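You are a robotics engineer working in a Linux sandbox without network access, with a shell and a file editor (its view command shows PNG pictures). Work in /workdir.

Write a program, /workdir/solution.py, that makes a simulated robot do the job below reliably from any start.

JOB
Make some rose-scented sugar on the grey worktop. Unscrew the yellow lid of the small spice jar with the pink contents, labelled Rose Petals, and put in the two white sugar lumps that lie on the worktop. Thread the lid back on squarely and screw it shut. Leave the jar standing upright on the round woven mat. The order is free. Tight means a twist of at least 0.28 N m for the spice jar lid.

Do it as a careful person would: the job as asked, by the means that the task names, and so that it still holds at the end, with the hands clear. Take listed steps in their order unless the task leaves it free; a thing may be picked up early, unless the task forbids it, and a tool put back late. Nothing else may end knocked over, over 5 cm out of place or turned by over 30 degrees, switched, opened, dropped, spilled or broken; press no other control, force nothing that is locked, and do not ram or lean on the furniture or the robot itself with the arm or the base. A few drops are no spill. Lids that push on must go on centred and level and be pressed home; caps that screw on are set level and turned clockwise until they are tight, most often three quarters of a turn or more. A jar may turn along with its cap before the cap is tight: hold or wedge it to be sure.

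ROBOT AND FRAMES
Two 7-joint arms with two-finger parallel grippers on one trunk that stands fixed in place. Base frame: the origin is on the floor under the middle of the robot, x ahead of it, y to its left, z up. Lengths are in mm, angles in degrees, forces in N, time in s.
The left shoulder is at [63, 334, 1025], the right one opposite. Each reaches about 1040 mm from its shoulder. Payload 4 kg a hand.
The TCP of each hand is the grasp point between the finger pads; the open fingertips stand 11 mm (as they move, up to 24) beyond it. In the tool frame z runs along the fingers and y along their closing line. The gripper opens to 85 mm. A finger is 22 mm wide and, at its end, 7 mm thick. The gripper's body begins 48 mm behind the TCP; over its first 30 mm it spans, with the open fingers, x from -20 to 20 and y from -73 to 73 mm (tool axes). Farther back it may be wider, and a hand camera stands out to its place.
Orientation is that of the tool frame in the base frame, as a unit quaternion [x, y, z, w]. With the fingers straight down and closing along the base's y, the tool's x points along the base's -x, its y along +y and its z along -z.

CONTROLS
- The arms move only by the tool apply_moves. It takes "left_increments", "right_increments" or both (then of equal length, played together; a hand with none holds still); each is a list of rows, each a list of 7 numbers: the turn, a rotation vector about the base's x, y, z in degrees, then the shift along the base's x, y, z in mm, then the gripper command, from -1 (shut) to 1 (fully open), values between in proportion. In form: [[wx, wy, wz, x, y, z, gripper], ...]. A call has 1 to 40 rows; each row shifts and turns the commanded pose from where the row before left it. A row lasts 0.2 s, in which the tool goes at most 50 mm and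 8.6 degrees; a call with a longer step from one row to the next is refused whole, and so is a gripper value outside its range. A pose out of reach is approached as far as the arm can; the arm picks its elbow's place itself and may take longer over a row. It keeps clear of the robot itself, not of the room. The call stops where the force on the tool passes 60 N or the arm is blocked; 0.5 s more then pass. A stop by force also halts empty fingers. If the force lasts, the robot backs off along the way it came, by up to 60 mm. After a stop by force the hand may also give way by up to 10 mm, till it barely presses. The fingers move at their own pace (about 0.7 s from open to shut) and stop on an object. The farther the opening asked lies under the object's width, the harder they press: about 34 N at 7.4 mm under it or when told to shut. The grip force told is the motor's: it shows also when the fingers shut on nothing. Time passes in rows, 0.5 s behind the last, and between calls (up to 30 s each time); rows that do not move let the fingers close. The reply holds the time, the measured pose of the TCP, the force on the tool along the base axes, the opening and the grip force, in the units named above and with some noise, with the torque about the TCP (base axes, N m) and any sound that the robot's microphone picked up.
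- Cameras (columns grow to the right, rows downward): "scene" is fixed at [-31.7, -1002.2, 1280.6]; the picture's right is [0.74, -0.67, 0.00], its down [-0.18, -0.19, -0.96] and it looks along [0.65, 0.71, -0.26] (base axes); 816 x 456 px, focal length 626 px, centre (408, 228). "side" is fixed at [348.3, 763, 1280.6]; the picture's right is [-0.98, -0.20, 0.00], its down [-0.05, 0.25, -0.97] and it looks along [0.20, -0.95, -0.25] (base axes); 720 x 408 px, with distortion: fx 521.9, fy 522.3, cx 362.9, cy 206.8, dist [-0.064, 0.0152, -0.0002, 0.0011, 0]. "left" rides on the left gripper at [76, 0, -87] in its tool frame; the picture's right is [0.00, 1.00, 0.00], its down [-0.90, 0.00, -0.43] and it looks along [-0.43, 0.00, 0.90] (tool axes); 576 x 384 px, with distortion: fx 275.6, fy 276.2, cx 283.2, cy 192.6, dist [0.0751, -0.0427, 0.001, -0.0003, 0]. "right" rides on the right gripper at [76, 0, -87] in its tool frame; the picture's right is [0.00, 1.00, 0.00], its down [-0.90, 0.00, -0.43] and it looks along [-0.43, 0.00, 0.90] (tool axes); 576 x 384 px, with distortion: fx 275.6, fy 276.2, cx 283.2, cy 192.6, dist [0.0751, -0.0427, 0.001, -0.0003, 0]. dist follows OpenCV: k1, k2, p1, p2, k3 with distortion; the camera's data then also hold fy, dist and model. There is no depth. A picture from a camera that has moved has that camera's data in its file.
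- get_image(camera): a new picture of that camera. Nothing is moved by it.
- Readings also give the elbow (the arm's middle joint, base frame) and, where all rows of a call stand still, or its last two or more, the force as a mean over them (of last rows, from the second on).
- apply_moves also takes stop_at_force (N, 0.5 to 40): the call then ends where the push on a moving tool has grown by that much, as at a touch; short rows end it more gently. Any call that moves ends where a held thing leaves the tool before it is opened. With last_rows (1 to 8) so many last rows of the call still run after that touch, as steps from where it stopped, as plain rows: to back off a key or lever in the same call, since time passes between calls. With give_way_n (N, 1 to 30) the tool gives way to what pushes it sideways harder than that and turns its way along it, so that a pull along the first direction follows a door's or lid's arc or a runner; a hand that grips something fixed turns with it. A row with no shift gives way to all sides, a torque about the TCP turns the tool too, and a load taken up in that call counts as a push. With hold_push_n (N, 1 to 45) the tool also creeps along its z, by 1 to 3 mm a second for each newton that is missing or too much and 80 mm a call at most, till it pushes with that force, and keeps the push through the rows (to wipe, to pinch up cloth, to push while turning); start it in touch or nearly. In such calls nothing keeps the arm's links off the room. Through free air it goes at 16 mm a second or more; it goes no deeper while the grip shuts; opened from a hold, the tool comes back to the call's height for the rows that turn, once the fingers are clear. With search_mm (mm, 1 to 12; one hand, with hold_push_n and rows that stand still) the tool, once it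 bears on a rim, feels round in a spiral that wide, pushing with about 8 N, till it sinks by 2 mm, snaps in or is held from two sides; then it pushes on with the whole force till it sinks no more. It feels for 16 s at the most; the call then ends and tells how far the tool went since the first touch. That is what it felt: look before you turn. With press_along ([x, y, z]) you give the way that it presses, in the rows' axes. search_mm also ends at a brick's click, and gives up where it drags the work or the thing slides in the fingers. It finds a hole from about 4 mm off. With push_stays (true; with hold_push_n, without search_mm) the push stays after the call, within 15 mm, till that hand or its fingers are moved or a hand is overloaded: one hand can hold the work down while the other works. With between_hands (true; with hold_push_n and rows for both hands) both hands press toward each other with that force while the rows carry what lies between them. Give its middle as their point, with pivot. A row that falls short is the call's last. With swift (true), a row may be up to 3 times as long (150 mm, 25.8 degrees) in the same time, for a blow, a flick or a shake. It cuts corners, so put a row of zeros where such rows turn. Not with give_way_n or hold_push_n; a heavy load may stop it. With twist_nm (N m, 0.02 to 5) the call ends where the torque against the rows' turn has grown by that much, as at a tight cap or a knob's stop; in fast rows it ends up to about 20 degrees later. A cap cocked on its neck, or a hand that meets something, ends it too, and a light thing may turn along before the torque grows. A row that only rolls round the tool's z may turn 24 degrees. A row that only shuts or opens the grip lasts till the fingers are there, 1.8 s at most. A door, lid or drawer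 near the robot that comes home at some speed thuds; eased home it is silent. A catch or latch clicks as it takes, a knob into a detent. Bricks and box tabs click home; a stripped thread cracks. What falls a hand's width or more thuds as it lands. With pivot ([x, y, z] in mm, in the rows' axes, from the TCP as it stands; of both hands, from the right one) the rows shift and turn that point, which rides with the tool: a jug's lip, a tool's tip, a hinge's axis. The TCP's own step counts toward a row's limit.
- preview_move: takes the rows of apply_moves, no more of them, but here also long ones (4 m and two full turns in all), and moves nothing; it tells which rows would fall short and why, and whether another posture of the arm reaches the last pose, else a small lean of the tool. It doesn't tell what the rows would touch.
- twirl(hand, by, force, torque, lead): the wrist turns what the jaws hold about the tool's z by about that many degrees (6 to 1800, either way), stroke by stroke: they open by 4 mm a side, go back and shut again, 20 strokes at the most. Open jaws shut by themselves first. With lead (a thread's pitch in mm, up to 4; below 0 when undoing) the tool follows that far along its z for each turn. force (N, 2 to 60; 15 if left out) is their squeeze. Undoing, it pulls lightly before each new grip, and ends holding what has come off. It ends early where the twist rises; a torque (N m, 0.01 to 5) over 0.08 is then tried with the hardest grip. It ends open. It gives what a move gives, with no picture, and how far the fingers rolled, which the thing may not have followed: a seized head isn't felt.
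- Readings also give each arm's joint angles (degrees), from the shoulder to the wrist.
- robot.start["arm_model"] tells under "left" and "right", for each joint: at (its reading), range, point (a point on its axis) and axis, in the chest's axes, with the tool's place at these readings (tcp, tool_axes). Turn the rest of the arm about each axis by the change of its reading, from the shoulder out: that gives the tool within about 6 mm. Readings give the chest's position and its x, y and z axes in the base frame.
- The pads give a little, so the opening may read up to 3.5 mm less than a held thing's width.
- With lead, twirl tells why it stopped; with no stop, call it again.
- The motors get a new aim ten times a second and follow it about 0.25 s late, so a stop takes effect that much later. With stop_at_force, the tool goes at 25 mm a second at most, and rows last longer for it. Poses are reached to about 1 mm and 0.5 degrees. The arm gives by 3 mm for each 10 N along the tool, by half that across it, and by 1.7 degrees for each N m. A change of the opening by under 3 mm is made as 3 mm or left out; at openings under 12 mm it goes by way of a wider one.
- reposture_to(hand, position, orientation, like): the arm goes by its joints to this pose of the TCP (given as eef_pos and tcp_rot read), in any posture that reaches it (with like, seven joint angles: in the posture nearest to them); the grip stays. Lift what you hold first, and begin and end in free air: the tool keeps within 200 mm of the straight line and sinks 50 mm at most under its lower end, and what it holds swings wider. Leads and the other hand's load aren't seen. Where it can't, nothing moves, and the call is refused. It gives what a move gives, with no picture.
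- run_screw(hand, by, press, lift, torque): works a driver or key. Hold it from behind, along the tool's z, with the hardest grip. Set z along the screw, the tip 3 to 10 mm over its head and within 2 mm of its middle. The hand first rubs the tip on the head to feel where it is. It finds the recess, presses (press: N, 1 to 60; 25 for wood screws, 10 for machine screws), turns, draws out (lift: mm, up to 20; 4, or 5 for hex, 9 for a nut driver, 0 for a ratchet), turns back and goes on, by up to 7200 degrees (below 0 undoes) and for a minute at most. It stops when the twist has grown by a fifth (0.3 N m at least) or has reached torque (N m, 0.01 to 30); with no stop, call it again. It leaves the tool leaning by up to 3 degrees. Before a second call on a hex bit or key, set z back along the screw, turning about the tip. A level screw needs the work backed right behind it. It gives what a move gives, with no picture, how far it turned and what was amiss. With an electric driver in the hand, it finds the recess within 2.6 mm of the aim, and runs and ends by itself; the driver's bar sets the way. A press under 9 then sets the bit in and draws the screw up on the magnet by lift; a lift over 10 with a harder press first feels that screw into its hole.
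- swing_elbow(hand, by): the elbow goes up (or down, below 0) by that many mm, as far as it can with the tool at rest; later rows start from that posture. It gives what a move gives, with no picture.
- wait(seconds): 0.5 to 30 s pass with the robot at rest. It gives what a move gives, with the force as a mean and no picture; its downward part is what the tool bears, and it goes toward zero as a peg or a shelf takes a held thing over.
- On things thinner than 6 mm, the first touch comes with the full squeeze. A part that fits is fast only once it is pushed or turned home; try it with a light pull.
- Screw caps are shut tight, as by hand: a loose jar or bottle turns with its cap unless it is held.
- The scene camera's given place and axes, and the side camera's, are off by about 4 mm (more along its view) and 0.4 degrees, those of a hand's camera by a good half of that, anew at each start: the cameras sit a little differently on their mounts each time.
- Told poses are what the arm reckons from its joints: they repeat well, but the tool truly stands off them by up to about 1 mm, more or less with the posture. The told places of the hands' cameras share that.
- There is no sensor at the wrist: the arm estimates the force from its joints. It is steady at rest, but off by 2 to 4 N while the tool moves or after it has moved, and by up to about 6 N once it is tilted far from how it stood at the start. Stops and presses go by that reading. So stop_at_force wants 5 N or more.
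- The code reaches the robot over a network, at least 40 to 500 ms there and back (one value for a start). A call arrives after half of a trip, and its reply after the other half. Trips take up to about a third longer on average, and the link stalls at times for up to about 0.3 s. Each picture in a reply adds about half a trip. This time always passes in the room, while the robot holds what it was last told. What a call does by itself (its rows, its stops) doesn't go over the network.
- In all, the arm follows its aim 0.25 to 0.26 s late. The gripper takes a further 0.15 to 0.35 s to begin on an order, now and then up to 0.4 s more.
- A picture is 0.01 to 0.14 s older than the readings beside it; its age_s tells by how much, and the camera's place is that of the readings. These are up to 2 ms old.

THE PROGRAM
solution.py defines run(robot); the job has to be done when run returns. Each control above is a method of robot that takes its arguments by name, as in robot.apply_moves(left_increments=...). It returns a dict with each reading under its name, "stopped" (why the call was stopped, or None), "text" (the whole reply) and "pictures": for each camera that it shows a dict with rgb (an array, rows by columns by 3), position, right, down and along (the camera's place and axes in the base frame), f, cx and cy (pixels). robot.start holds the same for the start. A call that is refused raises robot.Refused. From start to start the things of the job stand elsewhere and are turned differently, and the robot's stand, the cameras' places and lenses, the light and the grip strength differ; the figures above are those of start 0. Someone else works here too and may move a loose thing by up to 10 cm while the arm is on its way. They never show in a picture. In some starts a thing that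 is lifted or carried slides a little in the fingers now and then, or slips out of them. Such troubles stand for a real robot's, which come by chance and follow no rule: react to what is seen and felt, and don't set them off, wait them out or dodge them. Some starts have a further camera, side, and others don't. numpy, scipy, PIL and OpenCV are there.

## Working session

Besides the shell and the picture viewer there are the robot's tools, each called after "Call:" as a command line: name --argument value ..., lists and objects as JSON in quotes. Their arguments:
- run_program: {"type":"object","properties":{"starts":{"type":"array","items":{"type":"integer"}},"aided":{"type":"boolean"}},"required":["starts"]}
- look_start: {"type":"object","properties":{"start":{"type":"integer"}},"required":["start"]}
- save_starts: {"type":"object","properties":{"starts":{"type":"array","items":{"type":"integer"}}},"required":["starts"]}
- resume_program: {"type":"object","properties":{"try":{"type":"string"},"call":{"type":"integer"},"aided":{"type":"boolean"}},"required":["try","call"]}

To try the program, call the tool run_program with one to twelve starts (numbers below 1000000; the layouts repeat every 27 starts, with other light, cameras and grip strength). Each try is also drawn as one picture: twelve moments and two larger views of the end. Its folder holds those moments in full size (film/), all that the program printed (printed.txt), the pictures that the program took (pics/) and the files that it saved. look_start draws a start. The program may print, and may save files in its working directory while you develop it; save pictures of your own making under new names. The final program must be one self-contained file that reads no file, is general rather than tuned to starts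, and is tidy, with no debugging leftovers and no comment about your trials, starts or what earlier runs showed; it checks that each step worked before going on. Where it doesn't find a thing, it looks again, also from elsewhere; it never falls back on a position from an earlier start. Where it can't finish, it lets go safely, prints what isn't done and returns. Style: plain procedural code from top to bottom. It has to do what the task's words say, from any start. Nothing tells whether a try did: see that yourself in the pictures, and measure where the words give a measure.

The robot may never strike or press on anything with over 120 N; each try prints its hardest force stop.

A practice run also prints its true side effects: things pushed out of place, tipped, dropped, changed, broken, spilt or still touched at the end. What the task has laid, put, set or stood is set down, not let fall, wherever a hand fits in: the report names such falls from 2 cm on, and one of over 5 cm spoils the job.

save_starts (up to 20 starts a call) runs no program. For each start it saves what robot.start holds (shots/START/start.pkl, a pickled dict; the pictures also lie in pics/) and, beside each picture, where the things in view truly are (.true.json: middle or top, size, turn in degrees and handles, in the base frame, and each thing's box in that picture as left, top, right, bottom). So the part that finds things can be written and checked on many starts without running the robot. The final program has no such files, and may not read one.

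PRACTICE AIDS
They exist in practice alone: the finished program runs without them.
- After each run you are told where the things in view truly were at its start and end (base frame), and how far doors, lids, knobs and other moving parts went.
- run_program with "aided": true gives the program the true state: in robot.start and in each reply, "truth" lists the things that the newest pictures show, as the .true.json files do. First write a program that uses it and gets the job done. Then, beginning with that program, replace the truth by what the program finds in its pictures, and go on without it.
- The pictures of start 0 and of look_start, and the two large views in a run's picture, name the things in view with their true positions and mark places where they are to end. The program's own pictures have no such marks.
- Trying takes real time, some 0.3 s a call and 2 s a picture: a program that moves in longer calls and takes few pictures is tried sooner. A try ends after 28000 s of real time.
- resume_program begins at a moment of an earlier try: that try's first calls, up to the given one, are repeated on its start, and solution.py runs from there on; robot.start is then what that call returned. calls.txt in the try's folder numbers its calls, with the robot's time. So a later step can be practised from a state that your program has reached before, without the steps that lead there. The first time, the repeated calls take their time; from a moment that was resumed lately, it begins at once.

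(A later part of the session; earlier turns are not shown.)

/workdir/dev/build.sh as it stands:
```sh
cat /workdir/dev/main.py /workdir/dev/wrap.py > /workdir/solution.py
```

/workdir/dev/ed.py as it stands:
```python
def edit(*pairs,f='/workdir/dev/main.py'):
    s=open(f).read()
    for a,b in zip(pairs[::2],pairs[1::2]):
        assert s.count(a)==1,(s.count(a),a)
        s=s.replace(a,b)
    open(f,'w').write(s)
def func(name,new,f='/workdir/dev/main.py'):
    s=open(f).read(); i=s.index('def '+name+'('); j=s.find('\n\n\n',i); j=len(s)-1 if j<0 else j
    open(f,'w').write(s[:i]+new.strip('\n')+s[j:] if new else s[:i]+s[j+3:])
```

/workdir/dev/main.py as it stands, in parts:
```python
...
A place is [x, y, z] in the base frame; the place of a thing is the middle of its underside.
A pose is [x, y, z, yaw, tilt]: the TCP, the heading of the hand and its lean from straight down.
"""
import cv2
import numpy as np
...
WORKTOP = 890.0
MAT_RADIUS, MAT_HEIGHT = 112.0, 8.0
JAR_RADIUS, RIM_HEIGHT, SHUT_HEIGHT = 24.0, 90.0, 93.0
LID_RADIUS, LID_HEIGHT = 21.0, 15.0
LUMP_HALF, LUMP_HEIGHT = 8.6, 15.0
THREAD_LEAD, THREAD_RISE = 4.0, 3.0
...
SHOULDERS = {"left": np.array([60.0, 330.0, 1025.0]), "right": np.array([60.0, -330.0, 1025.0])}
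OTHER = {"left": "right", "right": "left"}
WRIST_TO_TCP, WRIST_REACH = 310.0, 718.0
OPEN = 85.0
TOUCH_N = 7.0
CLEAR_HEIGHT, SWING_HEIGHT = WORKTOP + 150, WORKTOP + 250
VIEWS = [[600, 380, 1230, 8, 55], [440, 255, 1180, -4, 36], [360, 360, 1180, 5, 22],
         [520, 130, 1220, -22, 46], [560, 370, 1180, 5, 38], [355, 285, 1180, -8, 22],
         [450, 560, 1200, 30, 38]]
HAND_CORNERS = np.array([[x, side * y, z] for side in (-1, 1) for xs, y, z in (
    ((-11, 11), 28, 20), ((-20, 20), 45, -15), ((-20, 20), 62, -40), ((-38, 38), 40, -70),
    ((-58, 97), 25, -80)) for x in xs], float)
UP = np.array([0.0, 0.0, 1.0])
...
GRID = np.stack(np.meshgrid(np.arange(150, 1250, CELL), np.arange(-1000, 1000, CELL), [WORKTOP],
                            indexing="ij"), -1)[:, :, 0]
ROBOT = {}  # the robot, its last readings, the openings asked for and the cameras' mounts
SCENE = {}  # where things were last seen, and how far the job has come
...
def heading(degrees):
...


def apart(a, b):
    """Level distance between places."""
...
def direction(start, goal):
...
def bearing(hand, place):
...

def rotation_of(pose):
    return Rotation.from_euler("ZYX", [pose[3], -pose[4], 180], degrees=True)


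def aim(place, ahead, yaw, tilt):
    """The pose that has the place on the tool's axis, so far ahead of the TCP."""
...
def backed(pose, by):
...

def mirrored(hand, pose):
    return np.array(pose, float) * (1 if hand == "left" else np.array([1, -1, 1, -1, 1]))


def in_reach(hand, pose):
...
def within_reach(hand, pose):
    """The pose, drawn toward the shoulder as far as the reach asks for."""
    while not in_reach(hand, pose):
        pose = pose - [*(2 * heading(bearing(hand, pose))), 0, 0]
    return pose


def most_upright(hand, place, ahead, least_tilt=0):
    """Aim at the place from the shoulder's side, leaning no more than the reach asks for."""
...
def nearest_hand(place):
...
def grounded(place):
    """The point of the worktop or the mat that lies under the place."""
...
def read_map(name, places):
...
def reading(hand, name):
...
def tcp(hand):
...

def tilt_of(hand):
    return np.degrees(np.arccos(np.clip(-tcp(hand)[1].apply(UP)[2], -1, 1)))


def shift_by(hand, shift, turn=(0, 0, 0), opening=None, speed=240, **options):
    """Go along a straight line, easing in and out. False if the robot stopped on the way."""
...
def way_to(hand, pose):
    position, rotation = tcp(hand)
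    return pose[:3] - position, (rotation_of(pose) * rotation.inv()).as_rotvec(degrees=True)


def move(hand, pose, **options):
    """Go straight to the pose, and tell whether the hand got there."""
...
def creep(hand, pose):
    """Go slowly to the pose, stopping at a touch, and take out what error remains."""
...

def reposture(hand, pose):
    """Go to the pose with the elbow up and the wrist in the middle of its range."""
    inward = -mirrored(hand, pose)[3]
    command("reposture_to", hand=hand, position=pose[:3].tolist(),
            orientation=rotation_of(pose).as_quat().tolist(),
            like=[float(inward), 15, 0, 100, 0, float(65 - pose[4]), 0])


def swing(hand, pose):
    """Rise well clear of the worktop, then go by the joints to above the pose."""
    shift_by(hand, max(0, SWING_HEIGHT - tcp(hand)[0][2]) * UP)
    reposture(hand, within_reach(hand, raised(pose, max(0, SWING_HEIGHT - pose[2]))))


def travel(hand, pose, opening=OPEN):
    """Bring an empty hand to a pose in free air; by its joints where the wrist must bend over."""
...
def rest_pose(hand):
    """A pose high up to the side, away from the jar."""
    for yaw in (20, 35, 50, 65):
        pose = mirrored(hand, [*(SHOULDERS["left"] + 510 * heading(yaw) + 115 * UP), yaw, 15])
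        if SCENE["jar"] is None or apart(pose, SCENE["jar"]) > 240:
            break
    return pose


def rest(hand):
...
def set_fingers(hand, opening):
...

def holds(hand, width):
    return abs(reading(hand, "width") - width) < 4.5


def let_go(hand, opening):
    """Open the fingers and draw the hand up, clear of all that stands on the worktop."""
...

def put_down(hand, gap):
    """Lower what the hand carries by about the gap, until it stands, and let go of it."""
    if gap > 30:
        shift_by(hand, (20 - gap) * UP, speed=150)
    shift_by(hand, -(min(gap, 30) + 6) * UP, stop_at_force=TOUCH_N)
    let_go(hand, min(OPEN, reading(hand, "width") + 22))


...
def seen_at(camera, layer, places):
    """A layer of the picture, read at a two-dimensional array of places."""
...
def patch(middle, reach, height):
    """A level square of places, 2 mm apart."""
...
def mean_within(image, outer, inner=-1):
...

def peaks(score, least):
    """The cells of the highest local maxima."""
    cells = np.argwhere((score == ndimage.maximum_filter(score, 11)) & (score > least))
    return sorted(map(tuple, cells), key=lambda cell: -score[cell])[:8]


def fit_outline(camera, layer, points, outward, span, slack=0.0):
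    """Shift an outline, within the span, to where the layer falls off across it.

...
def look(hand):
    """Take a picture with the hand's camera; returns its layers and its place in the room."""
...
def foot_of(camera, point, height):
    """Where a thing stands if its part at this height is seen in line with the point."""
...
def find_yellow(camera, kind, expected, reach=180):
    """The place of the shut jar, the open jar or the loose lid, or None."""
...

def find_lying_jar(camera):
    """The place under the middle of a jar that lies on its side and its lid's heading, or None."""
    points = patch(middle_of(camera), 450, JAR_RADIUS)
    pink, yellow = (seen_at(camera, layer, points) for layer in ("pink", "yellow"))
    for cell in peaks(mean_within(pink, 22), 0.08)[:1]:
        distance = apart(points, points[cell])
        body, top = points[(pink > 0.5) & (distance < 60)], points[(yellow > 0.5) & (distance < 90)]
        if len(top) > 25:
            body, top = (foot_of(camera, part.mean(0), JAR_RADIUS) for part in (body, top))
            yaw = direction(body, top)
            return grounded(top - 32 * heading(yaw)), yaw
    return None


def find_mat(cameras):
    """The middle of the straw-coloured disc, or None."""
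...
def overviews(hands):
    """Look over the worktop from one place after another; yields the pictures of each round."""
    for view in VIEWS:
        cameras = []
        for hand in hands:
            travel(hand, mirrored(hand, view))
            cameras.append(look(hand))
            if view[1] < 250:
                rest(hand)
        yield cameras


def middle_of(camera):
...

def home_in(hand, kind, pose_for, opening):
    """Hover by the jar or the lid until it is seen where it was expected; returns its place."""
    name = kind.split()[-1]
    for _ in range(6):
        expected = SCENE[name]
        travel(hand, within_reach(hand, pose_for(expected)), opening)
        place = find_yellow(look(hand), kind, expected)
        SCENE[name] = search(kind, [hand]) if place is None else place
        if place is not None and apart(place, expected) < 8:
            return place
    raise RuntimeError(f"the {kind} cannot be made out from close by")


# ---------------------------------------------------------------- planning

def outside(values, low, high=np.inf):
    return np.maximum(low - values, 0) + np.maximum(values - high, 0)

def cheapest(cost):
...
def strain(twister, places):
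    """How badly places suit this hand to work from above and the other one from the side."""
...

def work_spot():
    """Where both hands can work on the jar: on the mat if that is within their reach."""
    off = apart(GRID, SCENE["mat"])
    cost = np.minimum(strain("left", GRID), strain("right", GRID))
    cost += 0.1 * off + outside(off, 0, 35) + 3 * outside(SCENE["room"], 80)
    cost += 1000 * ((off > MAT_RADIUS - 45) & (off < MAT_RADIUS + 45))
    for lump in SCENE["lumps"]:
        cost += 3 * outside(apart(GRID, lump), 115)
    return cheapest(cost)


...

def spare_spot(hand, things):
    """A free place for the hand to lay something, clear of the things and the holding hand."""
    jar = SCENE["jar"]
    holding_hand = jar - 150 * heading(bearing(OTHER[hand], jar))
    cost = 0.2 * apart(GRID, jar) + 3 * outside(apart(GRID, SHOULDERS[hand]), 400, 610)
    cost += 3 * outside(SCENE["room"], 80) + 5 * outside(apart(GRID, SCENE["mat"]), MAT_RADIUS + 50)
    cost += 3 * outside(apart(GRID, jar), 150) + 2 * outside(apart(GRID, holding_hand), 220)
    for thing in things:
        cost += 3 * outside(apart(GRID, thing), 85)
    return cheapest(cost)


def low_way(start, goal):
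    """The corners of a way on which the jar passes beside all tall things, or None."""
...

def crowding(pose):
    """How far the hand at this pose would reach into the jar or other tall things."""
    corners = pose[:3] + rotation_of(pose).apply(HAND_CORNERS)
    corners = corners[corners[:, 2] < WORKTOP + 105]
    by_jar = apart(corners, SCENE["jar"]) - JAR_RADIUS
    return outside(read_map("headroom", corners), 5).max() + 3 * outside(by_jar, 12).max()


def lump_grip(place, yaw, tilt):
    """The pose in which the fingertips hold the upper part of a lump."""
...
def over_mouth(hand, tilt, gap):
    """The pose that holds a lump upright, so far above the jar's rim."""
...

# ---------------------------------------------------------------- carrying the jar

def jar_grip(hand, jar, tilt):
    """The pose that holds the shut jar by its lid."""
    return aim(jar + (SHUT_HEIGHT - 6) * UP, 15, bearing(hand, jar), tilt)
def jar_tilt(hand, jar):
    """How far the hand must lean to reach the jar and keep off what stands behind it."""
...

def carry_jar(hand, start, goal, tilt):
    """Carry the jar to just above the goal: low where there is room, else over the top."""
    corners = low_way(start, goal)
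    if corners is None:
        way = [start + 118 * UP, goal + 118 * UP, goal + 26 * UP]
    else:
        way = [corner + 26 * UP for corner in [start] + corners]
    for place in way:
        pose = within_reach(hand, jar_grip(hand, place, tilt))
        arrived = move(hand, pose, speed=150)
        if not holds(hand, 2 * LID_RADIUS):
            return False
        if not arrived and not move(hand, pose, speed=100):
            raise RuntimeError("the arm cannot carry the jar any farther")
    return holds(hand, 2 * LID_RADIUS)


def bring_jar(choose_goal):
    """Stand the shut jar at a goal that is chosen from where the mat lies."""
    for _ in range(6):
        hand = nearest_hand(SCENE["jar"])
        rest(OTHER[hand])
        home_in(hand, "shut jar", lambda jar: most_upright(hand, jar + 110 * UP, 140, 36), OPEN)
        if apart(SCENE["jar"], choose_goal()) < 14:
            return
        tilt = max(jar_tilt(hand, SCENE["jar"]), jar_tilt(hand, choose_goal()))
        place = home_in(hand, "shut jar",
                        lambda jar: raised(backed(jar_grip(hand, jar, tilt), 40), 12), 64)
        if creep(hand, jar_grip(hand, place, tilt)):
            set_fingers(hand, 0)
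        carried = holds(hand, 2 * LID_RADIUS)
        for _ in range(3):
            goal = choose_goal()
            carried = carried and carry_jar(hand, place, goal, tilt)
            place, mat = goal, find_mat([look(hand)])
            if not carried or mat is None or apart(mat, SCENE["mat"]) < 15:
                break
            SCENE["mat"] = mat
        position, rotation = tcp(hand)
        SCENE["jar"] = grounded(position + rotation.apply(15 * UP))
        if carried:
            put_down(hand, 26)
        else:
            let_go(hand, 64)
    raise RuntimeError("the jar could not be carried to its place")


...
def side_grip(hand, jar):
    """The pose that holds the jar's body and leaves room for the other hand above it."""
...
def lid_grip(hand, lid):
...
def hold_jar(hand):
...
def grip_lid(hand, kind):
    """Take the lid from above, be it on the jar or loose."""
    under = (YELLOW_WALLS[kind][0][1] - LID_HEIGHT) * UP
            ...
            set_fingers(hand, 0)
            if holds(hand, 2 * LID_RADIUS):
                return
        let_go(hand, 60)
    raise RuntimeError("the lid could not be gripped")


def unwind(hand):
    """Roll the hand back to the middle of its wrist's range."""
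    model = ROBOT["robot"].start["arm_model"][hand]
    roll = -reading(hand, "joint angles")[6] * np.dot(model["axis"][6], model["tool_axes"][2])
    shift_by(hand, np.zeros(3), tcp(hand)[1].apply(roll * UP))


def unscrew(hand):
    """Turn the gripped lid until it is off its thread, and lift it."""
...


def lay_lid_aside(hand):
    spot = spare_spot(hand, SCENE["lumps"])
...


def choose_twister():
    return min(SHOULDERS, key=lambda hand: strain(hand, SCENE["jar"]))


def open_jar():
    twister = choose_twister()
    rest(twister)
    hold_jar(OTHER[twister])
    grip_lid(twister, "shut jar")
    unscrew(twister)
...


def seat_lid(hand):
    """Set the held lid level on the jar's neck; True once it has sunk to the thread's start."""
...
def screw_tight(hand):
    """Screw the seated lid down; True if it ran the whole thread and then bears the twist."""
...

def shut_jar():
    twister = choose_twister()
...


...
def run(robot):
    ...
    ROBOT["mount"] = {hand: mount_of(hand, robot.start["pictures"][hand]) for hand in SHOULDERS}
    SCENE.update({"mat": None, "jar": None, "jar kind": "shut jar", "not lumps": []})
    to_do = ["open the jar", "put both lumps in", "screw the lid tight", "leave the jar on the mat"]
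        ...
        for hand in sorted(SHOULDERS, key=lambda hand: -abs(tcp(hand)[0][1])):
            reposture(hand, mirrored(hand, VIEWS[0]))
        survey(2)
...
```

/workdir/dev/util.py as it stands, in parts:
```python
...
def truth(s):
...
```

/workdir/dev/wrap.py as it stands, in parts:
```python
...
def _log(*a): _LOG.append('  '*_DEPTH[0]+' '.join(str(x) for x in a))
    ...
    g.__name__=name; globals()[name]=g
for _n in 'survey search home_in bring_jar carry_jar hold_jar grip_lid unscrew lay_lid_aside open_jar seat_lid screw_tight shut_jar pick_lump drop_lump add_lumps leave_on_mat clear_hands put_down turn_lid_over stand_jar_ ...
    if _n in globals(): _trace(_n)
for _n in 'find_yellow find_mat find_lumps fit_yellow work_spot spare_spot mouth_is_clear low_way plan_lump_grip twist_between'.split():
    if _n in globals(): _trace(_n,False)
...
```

View /workdir/dev/t.png

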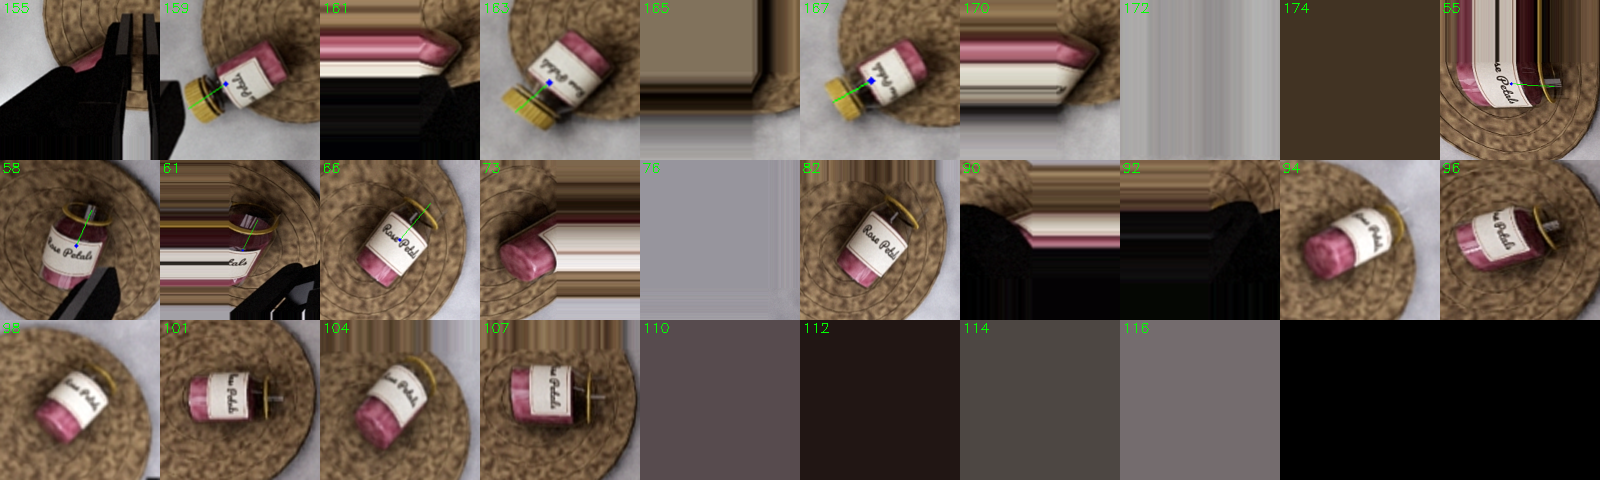

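```bash
cd /workdir/dev; cp main.py main_v012.py; cat > /tmp/e.py <<'E'
import sys; sys.path.insert(0,'/workdir/dev')
from ed import *
edit('''A pose is [x, y, z, yaw, tilt]: the TCP, the heading of the hand and its lean from straight down.
"""
import cv2''','''A pose is [x, y, z, yaw, tilt, bank]: the TCP, the heading of the hand's camera side, and how far
the fingers lean from straight down, along that heading and across it.
"""
import itertools

import cv2''')
func('rotation_of','''
def rotation_of(pose):
    yaw, tilt, bank = pose[-3:]
    return Rotation.from_euler("ZXY", [yaw, 180 + bank, tilt], degrees=True)
''')
func('aim','''
def aim(place, ahead, yaw, tilt, bank=0):
    """The pose that has the place on the tool's axis, so far ahead of the TCP."""
    angles = [yaw, tilt, bank]
    return np.array([*(place - rotation_of(angles).apply(ahead * UP)), *angles])
''')
func('raised','''
def shifted(pose, by):
    return pose + [*by, 0, 0, 0]


def raised(pose, by):
    return shifted(pose, by * UP)
''')
func('mirrored','''
def mirrored(hand, x, y, z, yaw, tilt):
    """A pose given for the left hand, as this hand takes it."""
    return np.array([x, SIDE[hand] * y, z, SIDE[hand] * yaw, tilt, 0.0])
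''')
edit('pose = pose - [*(2 * heading(bearing(hand, pose))), 0, 0]','pose = shifted(pose, -2 * heading(bearing(hand, pose)))',
'OTHER = {"left": "right", "right": "left"}\n','OTHER = {"left": "right", "right": "left"}\nSIDE = {"left": 1, "right": -1}\n',
'''    inward = -mirrored(hand, pose)[3]
''','''    inward = -SIDE[hand] * bearing(hand, backed(pose, WRIST_TO_TCP))
''',
'mirrored(hand, [*(SHOULDERS["left"] + 510 * heading(yaw) + 115 * UP), yaw, 15])','mirrored(hand, *(SHOULDERS["left"] + 510 * heading(yaw) + 115 * UP), yaw, 15)',
'mirrored(hand, view)','mirrored(hand, *view)','mirrored(hand, VIEWS[0])','mirrored(hand, *VIEWS[0])',
'''    position, rotation = tcp(hand)
    pose = np.array([*position[:2], CLEAR_HEIGHT, rotation.as_euler("ZYX", degrees=True)[0], tilt])
    move(hand, within_reach(hand, pose), speed=150)
''','''    lift(hand)
''',
'''def tilt_of(hand):''','''def pose_of(hand):
    position, rotation = tcp(hand)
    yaw, bank, lean = (rotation * rotation_of([0, 0, 0])).as_euler("ZXY", degrees=True)
    return np.array([*position, yaw, -lean, bank])


def tilt_of(hand):''',
'''def reposture(hand, pose):''','''def lift(hand, height=CLEAR_HEIGHT):
    """Rise to at least this height, as straight up as the reach allows."""
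    rise = height - tcp(hand)[0][2]
    if rise > 1:
        move(hand, within_reach(hand, raised(pose_of(hand), rise)), speed=150)


def unwind(hand):
    """Roll the hand back to the middle of its wrist's range."""
    model = ROBOT["robot"].start["arm_model"][hand]
    roll = -reading(hand, "joint angles")[6] * np.dot(model["axis"][6], model["tool_axes"][2])
    shift_by(hand, np.zeros(3), tcp(hand)[1].apply(roll * UP))


def reposture(hand, pose):''',
'''def unwind(hand):
    """Roll the hand back to the middle of its wrist's range."""
    model = ROBOT["robot"].start["arm_model"][hand]
    roll = -reading(hand, "joint angles")[6] * np.dot(model["axis"][6], model["tool_axes"][2])
    shift_by(hand, np.zeros(3), tcp(hand)[1].apply(roll * UP))


def unscrew''','def unscrew',
'    shift_by(hand, max(0, SWING_HEIGHT - tcp(hand)[0][2]) * UP)\n','    lift(hand, SWING_HEIGHT)\n',
'LID_RADIUS, LID_HEIGHT = 21.0, 15.0\n','WAIST_HEIGHT = 44.0\nLID_RADIUS, LID_HEIGHT = 21.0, 15.0\n',
'CLEAR_HEIGHT, SWING','CARRY_GAP = 26.0\nCLEAR_HEIGHT, SWING')
func('find_lying_jar','''
def find_lying_jar(camera):
    """The place under the waist of a jar that lies on its side and its lid's heading, or None."""
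    points = patch(middle_of(camera), 450, JAR_RADIUS)
    pink, yellow = (seen_at(camera, layer, points) for layer in ("pink", "yellow"))
    bodies, lids = peaks(mean_within(pink, 22), 0.08)[:1], peaks(mean_within(yellow, 13), 0.1)
    pairs = [(points[body], points[lid]) for body in bodies for lid in lids]
    body, lid = min(pairs, key=lambda pair: apart(*pair), default=(None, None))
    if body is None or apart(body, lid) > 110:
        return None
    body = foot_of(camera, points[(pink > 0.5) & (apart(points, body) < 60)].mean(0), JAR_RADIUS)
    lid = foot_of(camera, points[(yellow > 0.5) & (apart(points, lid) < 35)].mean(0), JAR_RADIUS)
    yaw = direction(body, lid)
    return grounded(lid - (SHUT_HEIGHT - 9 - WAIST_HEIGHT) * heading(yaw)), yaw
''')
func('peaks','''
def peaks(score, least):
    """The cells of the highest local maxima."""
    score = cv2.GaussianBlur(score, (3, 3), 0.5)
    tops, count = ndimage.label((score > ndimage.maximum_filter(score, 11) - 1e-5) & (score > least))
    cells = ndimage.maximum_position(score, tops, range(1, count + 1)) if count else []
    return sorted(cells, key=lambda cell: -score[cell])[:8]
'''.replace("    score = cv2.GaussianBlur(score, (3, 3), 0.5)\n",""))
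func('search','''
def search(kind, hand):
    """Look for the jar or the lid, from here and then all over; stand the jar up if it lies."""
    helpers = [OTHER[hand]] if ROBOT["opening"][OTHER[hand]] > 0 else []
    for camera in itertools.chain([look(hand)], itertools.chain.from_iterable(overviews([hand] + helpers))):
        place = find_yellow(camera, kind, middle_of(camera), 550)
        lying = find_lying_jar(camera) if kind == "shut jar" and helpers else None
        if place is not None or lying is not None:
            for helper in helpers:
                rest(helper)
            return stand_jar_up(lying[0]) if place is None else place
    raise RuntimeError(f"the {kind} is nowhere to be seen")
''')
func('work_spot','''
def jar_spot(cost):
    """The cheapest place for the jar that is flat and free, and near the mat's middle."""
    off = apart(GRID, SCENE["mat"])
    cost += 0.1 * off + outside(off, 0, 35) + 3 * outside(SCENE["room"], 80)
    cost += 1000 * ((off > MAT_RADIUS - 45) & (off < MAT_RADIUS + 45))
    for lump in SCENE["lumps"]:
        cost += 3 * outside(apart(GRID, lump), 115)
    return cheapest(cost)


def work_spot():
    """Where both hands can work on the jar: on the mat if that is within their reach."""
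    return jar_spot(np.minimum(strain("left", GRID), strain("right", GRID)))


def choose_twister():
    return min(SHOULDERS, key=lambda hand: strain(hand, SCENE["jar"]))
''')
edit('''def choose_twister():
    return min(SHOULDERS, key=lambda hand: strain(hand, SCENE["jar"]))


def open_jar''','def open_jar')
func('spare_spot','''
def spare_spot(hand, things):
    """A free place for the hand to lay something, clear of the things and the holding hand."""
    jar, twister = SCENE["jar"], choose_twister()
    holding_hand = jar - 150 * heading(bearing(OTHER[hand], jar))
    cost = 0.2 * apart(GRID, jar) + 3 * outside(apart(GRID, SHOULDERS[hand]), 400, 610)
    cost += 3 * outside(apart(GRID, SHOULDERS[twister]), 0, 800)
    cost += 3 * outside(SCENE["room"], 80) + 5 * outside(apart(GRID, SCENE["mat"]), MAT_RADIUS + 50)
    cost += 3 * outside(apart(GRID, jar), 150) + 2 * outside(apart(GRID, holding_hand), 220)
    for thing in things:
        cost += 3 * outside(apart(GRID, thing), 85)
    return cheapest(cost)
''')
func('crowding','''
def crowding(pose, jar_stands=True):
    """How far the hand at this pose would reach into the jar or other tall things."""
    corners = pose[:3] + rotation_of(pose).apply(HAND_CORNERS)
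    corners = corners[corners[:, 2] < WORKTOP + 105]
    into_jar = outside(apart(corners, SCENE["jar"]), JAR_RADIUS + 12).max()
    return outside(read_map("headroom", corners), 5).max() + 3 * jar_stands * into_jar
''')
edit('''

# ---------------------------------------------------------------- carrying the jar
''','''

def plan_lid_grip(hand, lid):
    """The pose in which the hand can take a loose lid wherever it lies, or None."""
    plans = []
    for turn, tilt in itertools.product(range(-135, 136, 15), range(0, 43, 6)):
        pose = lump_grip(lid + 0.02 * tilt * UP, bearing(hand, lid) + turn, tilt)
        if in_reach(hand, backed(pose, 45)):
            plans.append((tilt + 0.15 * abs(turn) + crowding(pose), pose))
    return min(plans, key=lambda plan: plan[0])[1] if plans else None


def plan_lying_grip(place, lid_yaw):
    """The hand and pose that take a lying jar by its waist, and whether they can stand it up."""
    plans = []
    for hand, yaw, tilt, bank in itertools.product(SHOULDERS, (lid_yaw, lid_yaw + 180),
                                                   range(-40, 41, 10), range(-24, 25, 12)):
        pose = aim(place + JAR_RADIUS * UP, 16, yaw, tilt, bank)
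        turn = abs((yaw - bearing(hand, place) + 180) % 360 - 180)
        stands = yaw == lid_yaw and tilt <= -20
        if turn < 150 - tilt and in_reach(hand, raised(pose, CARRY_GAP + 15)):
            cost = abs(tilt) + abs(bank) + 0.1 * turn - 60 * stands + 3 * crowding(pose, False)
            plans.append((cost, hand, pose, stands))
    if not plans:
        raise RuntimeError("the jar has rolled out of reach")
    return min(plans, key=lambda plan: plan[0])[1:]


# ---------------------------------------------------------------- carrying the jar
''')
func('carry_jar','''
def carry_jar(hand, start, goal, grip_at):
    """Carry the jar to just above the goal: low where there is room, else over the top."""
    corners = low_way(start, goal)
    if corners is None:
        way = [start + 118 * UP, goal + 118 * UP, goal + CARRY_GAP * UP]
    else:
        way = [corner + CARRY_GAP * UP for corner in [start] + corners]
    width = reading(hand, "width")
    for place in way:
        pose = within_reach(hand, grip_at(place))
        arrived = move(hand, pose, speed=150)
        if not holds(hand, width):
            return False
        if not arrived and not move(hand, pose, speed=100):
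            raise RuntimeError("the arm cannot carry the jar any farther")
    return holds(hand, width)


def turn_lying_jar(hand, place, pose, stands):
    """Carry the gripped jar to a free spot, and stand it there or lay it ready for that."""
    spot = jar_spot(10 * outside(apart(GRID, SHOULDERS[hand]), 470, 620 if stands else 560))
    if not carry_jar(hand, place, spot, lambda at: shifted(pose, at - place + 10 * UP)):
        return
    yaw, tilt = bearing(hand, spot), pose[4]
    waist = spot + (WAIST_HEIGHT + CARRY_GAP) * UP
    halfway = yaw + ((pose[3] - yaw + 180) % 360 - 180) / 2
    turns = [(halfway, tilt), (yaw, tilt)]
    if stands:
        turns = [(halfway, 0), (yaw, 20), (yaw - 50 * SIDE[hand], 30), (yaw - 50 * SIDE[hand], tilt + 90)]
    for angles in turns:
        move(hand, within_reach(hand, aim(waist, 16, *angles)), speed=150)
        if not holds(hand, 2 * JAR_RADIUS):
            return
    lower(hand, waist[2] - spot[2] - (WAIST_HEIGHT - 8 if stands else JAR_RADIUS))


def stand_jar_up(place):
    """Set the shut jar, which lies about there, on its foot again; returns where it stands."""
    hand = nearest_hand(place)
    for _ in range(10):
        rest(OTHER[hand])
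        travel(hand, within_reach(hand, most_upright(hand, place + 40 * UP, 190, 20)))
        camera = look(hand)
        standing, lying = find_yellow(camera, "shut jar", place, 300), find_lying_jar(camera)
        if standing is not None or lying is None:
            return place if standing is None else standing
        moved, place = apart(lying[0], place) > 25, lying[0]
        best_hand, pose, stands = plan_lying_grip(*lying)
        if moved or best_hand != hand:
            hand = best_hand
            continue
        if move(hand, within_reach(hand, backed(pose, 150)), opening=66):
            move(hand, within_reach(hand, backed(pose, 45)), speed=150)
            creep(hand, pose)
            set_fingers(hand, 0)
            if holds(hand, 2 * JAR_RADIUS):
                turn_lying_jar(hand, place, pose, stands)
                place = grounded(backed(pose_of(hand), -16))
            let_go(hand, 66)
        swing(hand, rest_pose(hand))
    raise RuntimeError("the fallen jar could not be stood up")
''')
func('put_down','''
def lower(hand, gap):
    """Lower what the hand carries by about the gap, until it stands."""
    if gap > 36:
        shift_by(hand, (24 - gap) * UP, speed=150)
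    shift_by(hand, -(min(gap, 36) + 8) * UP, stop_at_force=TOUCH_N)


def put_down(hand, gap):
    opening = reading(hand, "width") + 22
    lower(hand, gap)
    let_go(hand, opening)
''')
func('bring_jar','''
def bring_jar(choose_goal):
    """Stand the shut jar at a goal that is chosen from where the mat lies."""
    for _ in range(8):
        hand = nearest_hand(SCENE["jar"])
        rest(OTHER[hand])
        home_in(hand, "shut jar", lambda jar: most_upright(hand, jar + 110 * UP, 140, 36), OPEN)
        if apart(SCENE["jar"], choose_goal()) < 14:
            return
        tilt = max(jar_tilt(hand, SCENE["jar"]), jar_tilt(hand, choose_goal()))
        place = home_in(hand, "shut jar",
                        lambda jar: raised(backed(jar_grip(hand, jar, tilt), 40), 12), 64)
        if creep(hand, jar_grip(hand, place, tilt)):
            set_fingers(hand, 0)
        carried = holds(hand, 2 * LID_RADIUS)
        for _ in range(3):
            goal = choose_goal()
            carried = carried and carry_jar(hand, place, goal, lambda at: jar_grip(hand, at, tilt))
            place, mat = goal, find_mat([look(hand)])
            if not carried or mat is None or apart(mat, SCENE["mat"]) < 15:
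                break
            SCENE["mat"] = mat
        SCENE["jar"] = grounded(backed(pose_of(hand), -15))
        if carried:
            lower(hand, CARRY_GAP)
        let_go(hand, 64)
    raise RuntimeError("the jar could not be carried to its place")
''')
func('home_in','''
def home_in(hand, kind, pose_for, opening):
    """Hover by the jar or the lid until it is seen where it was expected; returns its place."""
    name = kind.split()[-1]
    for _ in range(6):
        expected = SCENE[name]
        if is_free(OTHER[hand]):
            rest(OTHER[hand])
        travel(hand, within_reach(hand, pose_for(expected)), opening)
        place = find_yellow(look(hand), kind, expected)
        if place is not None and apart(place, expected) < 8:
            SCENE[name] = place
            return place
        lift(hand)
        SCENE[name] = search(kind, hand) if place is None else place
    raise RuntimeError(f"the {kind} cannot be made out from close by")
''')
func('search','''
def search(kind, hand):
    """Look for the jar or the lid, from here and then all over; stand the jar up if it lies."""
    hands = list(filter(is_free, [hand, OTHER[hand]]))
    for cameras in itertools.chain([[look(hand)]], overviews(hands)):
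        for camera in cameras:
            place = find_yellow(camera, kind, middle_of(camera), 550)
            if place is not None:
                return place
            lying = kind == "shut jar" and len(hands) == 2 and find_lying_jar(camera)
            if lying:
                return stand_jar_up(lying[0])
    raise RuntimeError(f"the {kind} is nowhere to be seen")
''')
edit('''def holds(hand, width):''','''def is_free(hand):
    return ROBOT["opening"][hand] > 0


def holds(hand, width):''',
'''        hand = nearest_hand(SCENE["jar"])
        rest(OTHER[hand])
        home_in''','''        hand = nearest_hand(SCENE["jar"])
        home_in''','''    twister = choose_twister()
    rest(twister)
    hold_jar(OTHER[twister])
    grip_lid''','''    twister = choose_twister()
    hold_jar(OTHER[twister])
    grip_lid''')
func('lay_lid_aside','''
def lay_lid_aside(hand, tilt=0):
    """Set the lid down on a free spot, and note whether it stayed in the fingers until then."""
    SCENE["lid laid"] = None
    if holds(hand, 2 * LID_RADIUS):
        lift(hand)
        spot = spare_spot(hand, SCENE["lumps"])
        if move(hand, raised(lump_grip(spot, bearing(hand, spot), tilt), 130), speed=150):
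            lower(hand, 130)
            if holds(hand, 2 * LID_RADIUS):
                SCENE["lid laid"] = spot
    SCENE["lid"] = grounded(backed(pose_of(hand), -20))
    let_go(hand, 64)
''')
func('shut_jar','''
def lies_upside_down(hand, lid):
    """Feel with shut fingertips whether the lid is hollow on top."""
    on_top = aim(lid + LID_HEIGHT * UP, TIP_REACH, bearing(hand, lid), 0)
    move(hand, raised(on_top, 12), opening=0, speed=150)
    move(hand, raised(on_top, -10), stop_at_force=TOUCH_N)
    sunk = on_top[2] - tcp(hand)[0][2]
    lift(hand)
    set_fingers(hand, OPEN)
    return sunk > 6


def turn_lid_over(giver):
    """Pass the lid, fingertips to fingertips, to the other hand, which lays it down."""
    taker, middle = OTHER[giver], np.array([430, 0, SWING_HEIGHT + 60])
    give = aim(middle, 10 + LID_HEIGHT / 2, -90 * SIDE[giver], 90)
    take = aim(middle, 10 + LID_HEIGHT / 2, -90 * SIDE[taker], 90, 90 * SIDE[taker])
    grip_lid(giver, "lid")
    swing(giver, give)
    swing(taker, backed(take, 120))
    move(taker, backed(take, 30), opening=60)
    if holds(giver, 2 * LID_RADIUS) and creep(taker, take):
        set_fingers(taker, 0)
    keeper = taker if holds(taker, 2 * LID_RADIUS) else giver
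    set_fingers(OTHER[keeper], 60)
    move(OTHER[keeper], backed(give if keeper == taker else take, 120))
    for hand in (OTHER[keeper], keeper):
        swing(hand, rest_pose(hand))
    lay_lid_aside(keeper)


def ready_lid(twister):
    """See that the lid lies flat and right side up, where the twister can take it squarely."""
    for _ in range(8):
        hand = OTHER[twister] if plan_lid_grip(twister, SCENE["lid"]) is None else twister
        lid = home_in(hand, "lid", lambda place: most_upright(hand, place + 20 * UP, 150), OPEN)
        handy = (apart(lid, SHOULDERS[twister]) < 640 and apart(lid, SCENE["jar"]) > 135
                 and apart(lid, SCENE["mat"]) > MAT_RADIUS + 35
                 and apart(lid, backed(side_grip(OTHER[twister], SCENE["jar"]), 150)) > 170)
        if not handy:
            pose = plan_lid_grip(hand, lid)
            if pose is not None and move(hand, within_reach(hand, backed(pose, 130)), opening=56):
                if move(hand, backed(pose, 40), speed=150) and creep(hand, pose):
                    set_fingers(hand, 0)
                known = SCENE["lid laid"] is not None
                lay_lid_aside(hand, pose[4])
                if not known:
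                    SCENE["lid laid"] = None
        elif hand == twister:
            if SCENE["lid laid"] is not None or not lies_upside_down(hand, lid):
                return
            turn_lid_over(hand)
    raise RuntimeError("the lid could not be laid ready")


def shut_jar():
    twister = choose_twister()
    for _ in range(5):
        ready_lid(twister)
        hold_jar(OTHER[twister])
        grip_lid(twister, "lid")
        seated = seat_lid(twister)
        if seated and screw_tight(twister):
            SCENE["jar kind"] = "shut jar"
            let_go(twister, 60)
            unwind(twister)
        else:
            if seated:
                unscrew(twister)
            lay_lid_aside(twister)
        rest(twister)
        let_go(OTHER[twister], OPEN)
        if SCENE["jar kind"] == "shut jar":
            return
    raise RuntimeError("the lid could not be screwed on")
''')
# a simpler note of a fall
edit('''    """Set the lid down on a free spot, and note whether it stayed in the fingers until then."""
    SCENE["lid laid"] = None
''','''    """Set the lid down on a free spot, and note if it has left the fingers before."""
''','''            if holds(hand, 2 * LID_RADIUS):
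                SCENE["lid laid"] = spot
''','''    SCENE["lid fell"] |= not holds(hand, 2 * LID_RADIUS)
''','''                known = SCENE["lid laid"] is not None
''','','''                if not known:
                    SCENE["lid laid"] = None
''','','''            if SCENE["lid laid"] is not None or not lies_upside_down(hand, lid):
                return
''','''            upside_down = SCENE["lid fell"] and lies_upside_down(hand, lid)
            SCENE["lid fell"] = False
            if not upside_down:
                return
''','"not lumps": []}','"lid fell": False, "not lumps": []}',
'WRIST_TO_TCP, WRIST_REACH = 310.0, 718.0','WRIST_TO_TCP, WRIST_REACH, TIP_REACH = 310.0, 718.0, 24.5')
edit("turn_lid_over stand_jar_up","turn_lid_over stand_jar_up turn_lying_jar ready_lid lies_upside_down","low_way plan_lump_grip","low_way find_lying_jar plan_lying_grip plan_lid_grip plan_lump_grip",f='/workdir/dev/wrap.py')
E
python /tmp/e.py && python - <<'E'
import main as M, main_v012 as O, numpy as np
p=[1,2,3,40,25]; print((M.rotation_of(p+[0])*O.rotation_of(p).inv()).magnitude(), M.aim(np.zeros(3),10,40,25),O.aim(np.zeros(3),10,40,25))
for a in([40,25,10],[170,-40,-24],[-20,76,0],[10,110,0]):
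    M.ROBOT['readings']={'left_eef_pos':[0,0,0],'left_tcp_rot':M.rotation_of(a).as_quat()}; print(M.pose_of('left').round(1))
print(M.rotation_of([-90,90,90]).as_matrix().round(2))
E
python tfit.py '012*'; python -m pyflakes main.py
```

```text
0.0 [-3.23744371 -2.71653782  9.06307787 40.         25.          0.        ] [-3.23744371 -2.71653782  9.06307787 40.         25.        ]
[ 0.  0.  0. 40. 25. 10.]
[  0.   0.   0. 170. -40. -24.]
[  0.   0.   0. -20.  76.  -0.]
[  0.   0.   0.  10. 110.  -0.]
[[-1. -0.  0.]
 [-0.  0. -1.]
 [ 0. -1.  0.]]/workdir/dev/tfit.py:14: RuntimeWarning: invalid value encountered in arccos
  c=C[n]; row=[run,n,kind+('-far' if r>200 else '-t%d'%(np.degrees(np.arccos(-c['R'][2,2]))//30*30))]
multiprocessing.pool.RemoteTraceback: 
"""
Traceback (most recent call last):
  File "/workdir/dev/tfit.py", line 14, in one
    c=C[n]; row=[run,n,kind+('-far' if r>200 else '-t%d'%(np.degrees(np.arccos(-c['R'][2,2]))//30*30))]
                                                  ~~~~~~^^~~~~~~~~~~~~~~~~~~~~~~~~~~~~~~~~~~~~~~~~~~~
ValueError: cannot convert float NaN to integer
"""

The above exception was the direct cause of the following exception:

Traceback (most recent call last):
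  File "/workdir/dev/tfit.py", line 22, in <module>
    R=sum(Pool(8).map(one,sorted(glob.glob('/workdir/runs/'+sys.argv[1]))),[])
          ~~~~~~~~~~~^^^^^^^^^^^^^^^^^^^^^^^^^^^^^^^^^^^^^^^^^^^^^^^^^^^^^
ValueError: cannot convert float NaN to integer
python3.13: No module named pyflakes
```

```bash
cd /workdir/dev; sed -i "s/np.arccos(-c\['R'\]\[2,2\])/np.arccos(-c['R'][2,2]*.99999)/" tfit.py; python tfit.py '012*'
cat > mkinj.py <<'E'
"""python mkinj.py start:scenario ... -> solution.py = main + own test faults + wrapper (development only)"""
import sys; from util import *
T={}
for a in sys.argv[1:]:
    s,sc=a.split(':'); m=[t for t in truth(int(s)%27) if t['name']=='woven table mat'][0]['centre']; j=[t for t in truth(int(s)%27) if t['name']=='spice jar'][0]['centre']; T[(*m[:2],*j[:2])]=sc.split(',')
open('/workdir/solution.py','w').write(open('main.py').read()+'\n\n_TESTS=%r\n'%T+open('inject.py').read()+open('wrap.py').read())
E
cat > inject.py <<'E'
# ======== own test faults (development only)
_TODO=[]; _o={n:globals()[n] for n in('bring_jar','carry_jar','lay_lid_aside','drop_lump','shut_jar','seat_lid','grip_lid')}
def _want(name):
    for t in _TODO[0]:
        if t.split('/')[0]==name:
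            _TODO[0].remove(t); _log('INJECT',t); return [float(x) for x in t.split('/')[1:]] or [0]
def bring_jar(g):
    if not _TODO: _TODO.append(_TESTS[min(_TESTS,key=lambda k:np.linalg.norm(np.array(k)-[*SCENE['mat'][:2],*SCENE['jar'][:2]]))])
    return _o['bring_jar'](g)
def carry_jar(hand,start,goal,grip_at):
    w=_want('tip')
    if not w: return _o['carry_jar'](hand,start,goal,grip_at)
    p=grounded(start+w[0]*(goal-start)); _o['carry_jar'](hand,start,p,grip_at); lower(hand,26); set_fingers(hand,70)
    lift(hand,1030); d=heading(w[1]); t=grip_at(p)[4]; y=bearing(hand,p)
    move(hand,within_reach(hand,aim(p-45*d+115*UP,24,y,t)),opening=0); move(hand,aim(p-45*d+84*UP,24,y,t)); move(hand,aim(p+22*d+84*UP,24,y,t),speed=100)
    return False
def lay_lid_aside(hand,tilt=0):
    w=_want('liddrop')
    if w:
        spot=spare_spot(hand,SCENE['lumps']); p=SCENE['jar']+w[0]*(spot-SCENE['jar']); move(hand,raised(lump_grip(p,bearing(hand,p),w[1]),130)); set_fingers(hand,60); set_fingers(hand,0)
    return _o['lay_lid_aside'](hand,tilt)
def drop_lump(hand,tilt):
    w=_want('lumpdrop')
    if w:
        lift(hand); p=pose_of(hand); q=over_mouth(hand,tilt,45); move(hand,p+w[0]*(q-p)); set_fingers(hand,30); set_fingers(hand,0)
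    return _o['drop_lump'](hand,tilt)
def shut_jar():
    if _want('flip'): turn_lid_over(choose_twister()); SCENE['lid fell']=True
    return _o['shut_jar']()
def seat_lid(hand):
    w=_want('lidtilt')
    if w:
        p=pose_of(hand); c=p[:3]-17*UP; set_fingers(hand,54); move(hand,aim(c+1.5*UP+w[1]*heading(p[3]),17,p[3],w[0])); set_fingers(hand,0)
    w=_want('seatdrop')
    if w:
        lift(hand); p=pose_of(hand); q=raised(lid_grip(hand,SCENE['jar']),121); move(hand,p+w[0]*(q-p)); set_fingers(hand,60); set_fingers(hand,0)
    return _o['seat_lid'](hand)
E
python mkinj.py 108:tip/0.5/90,flip 111:tip/0.2/100,lumpdrop/0.7 116:tip/0.6/0,liddrop/0.4/30 125:tip/1/200,lidtilt/9/0 127:lumpdrop/0.9,seatdrop/0.7 132:lidtilt/-6/1,lumpdrop/0.3,liddrop/0.8/50; python -c "import ast;ast.parse(open('/workdir/solution.py').read())"
```

```text
lid-t0 28 found [26 28] err [0.84 0.8 ] [2.73 3.  ] share min [0.71 1.  ]
open jar-far 38 found [12 12] err [2.1  2.28] [5.17 4.84] share min [0.99 0.99]
open jar-t0 38 found [38 38] err [0.84 0.84] [2.79 2.91] share min [0.9 0.9]
open jar-t60 12 found [12 12] err [1.24 1.36] [3.63 3.7 ] share min [1. 1.]
shut jar-far 77 found [25 25] err [2.18 2.75] [ 7.15 17.01] share min [0.73 0.71]
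shut jar-t0 20 found [20 20] err [0.89 0.91] [2.04 2.02] share min [0.94 1.  ]
shut jar-t30 34 found [33 33] err [1.33 1.36] [4.06 3.88] share min [1. 1.]
shut jar-t60 12 found [12 12] err [1.07 1.08] [3.6  3.45] share min [1. 1.]
[['012_start95', 10, 'shut jar-far', nan, nan, np.float64(17.012973910518983), np.float64(0.7083333333333334)]]
```

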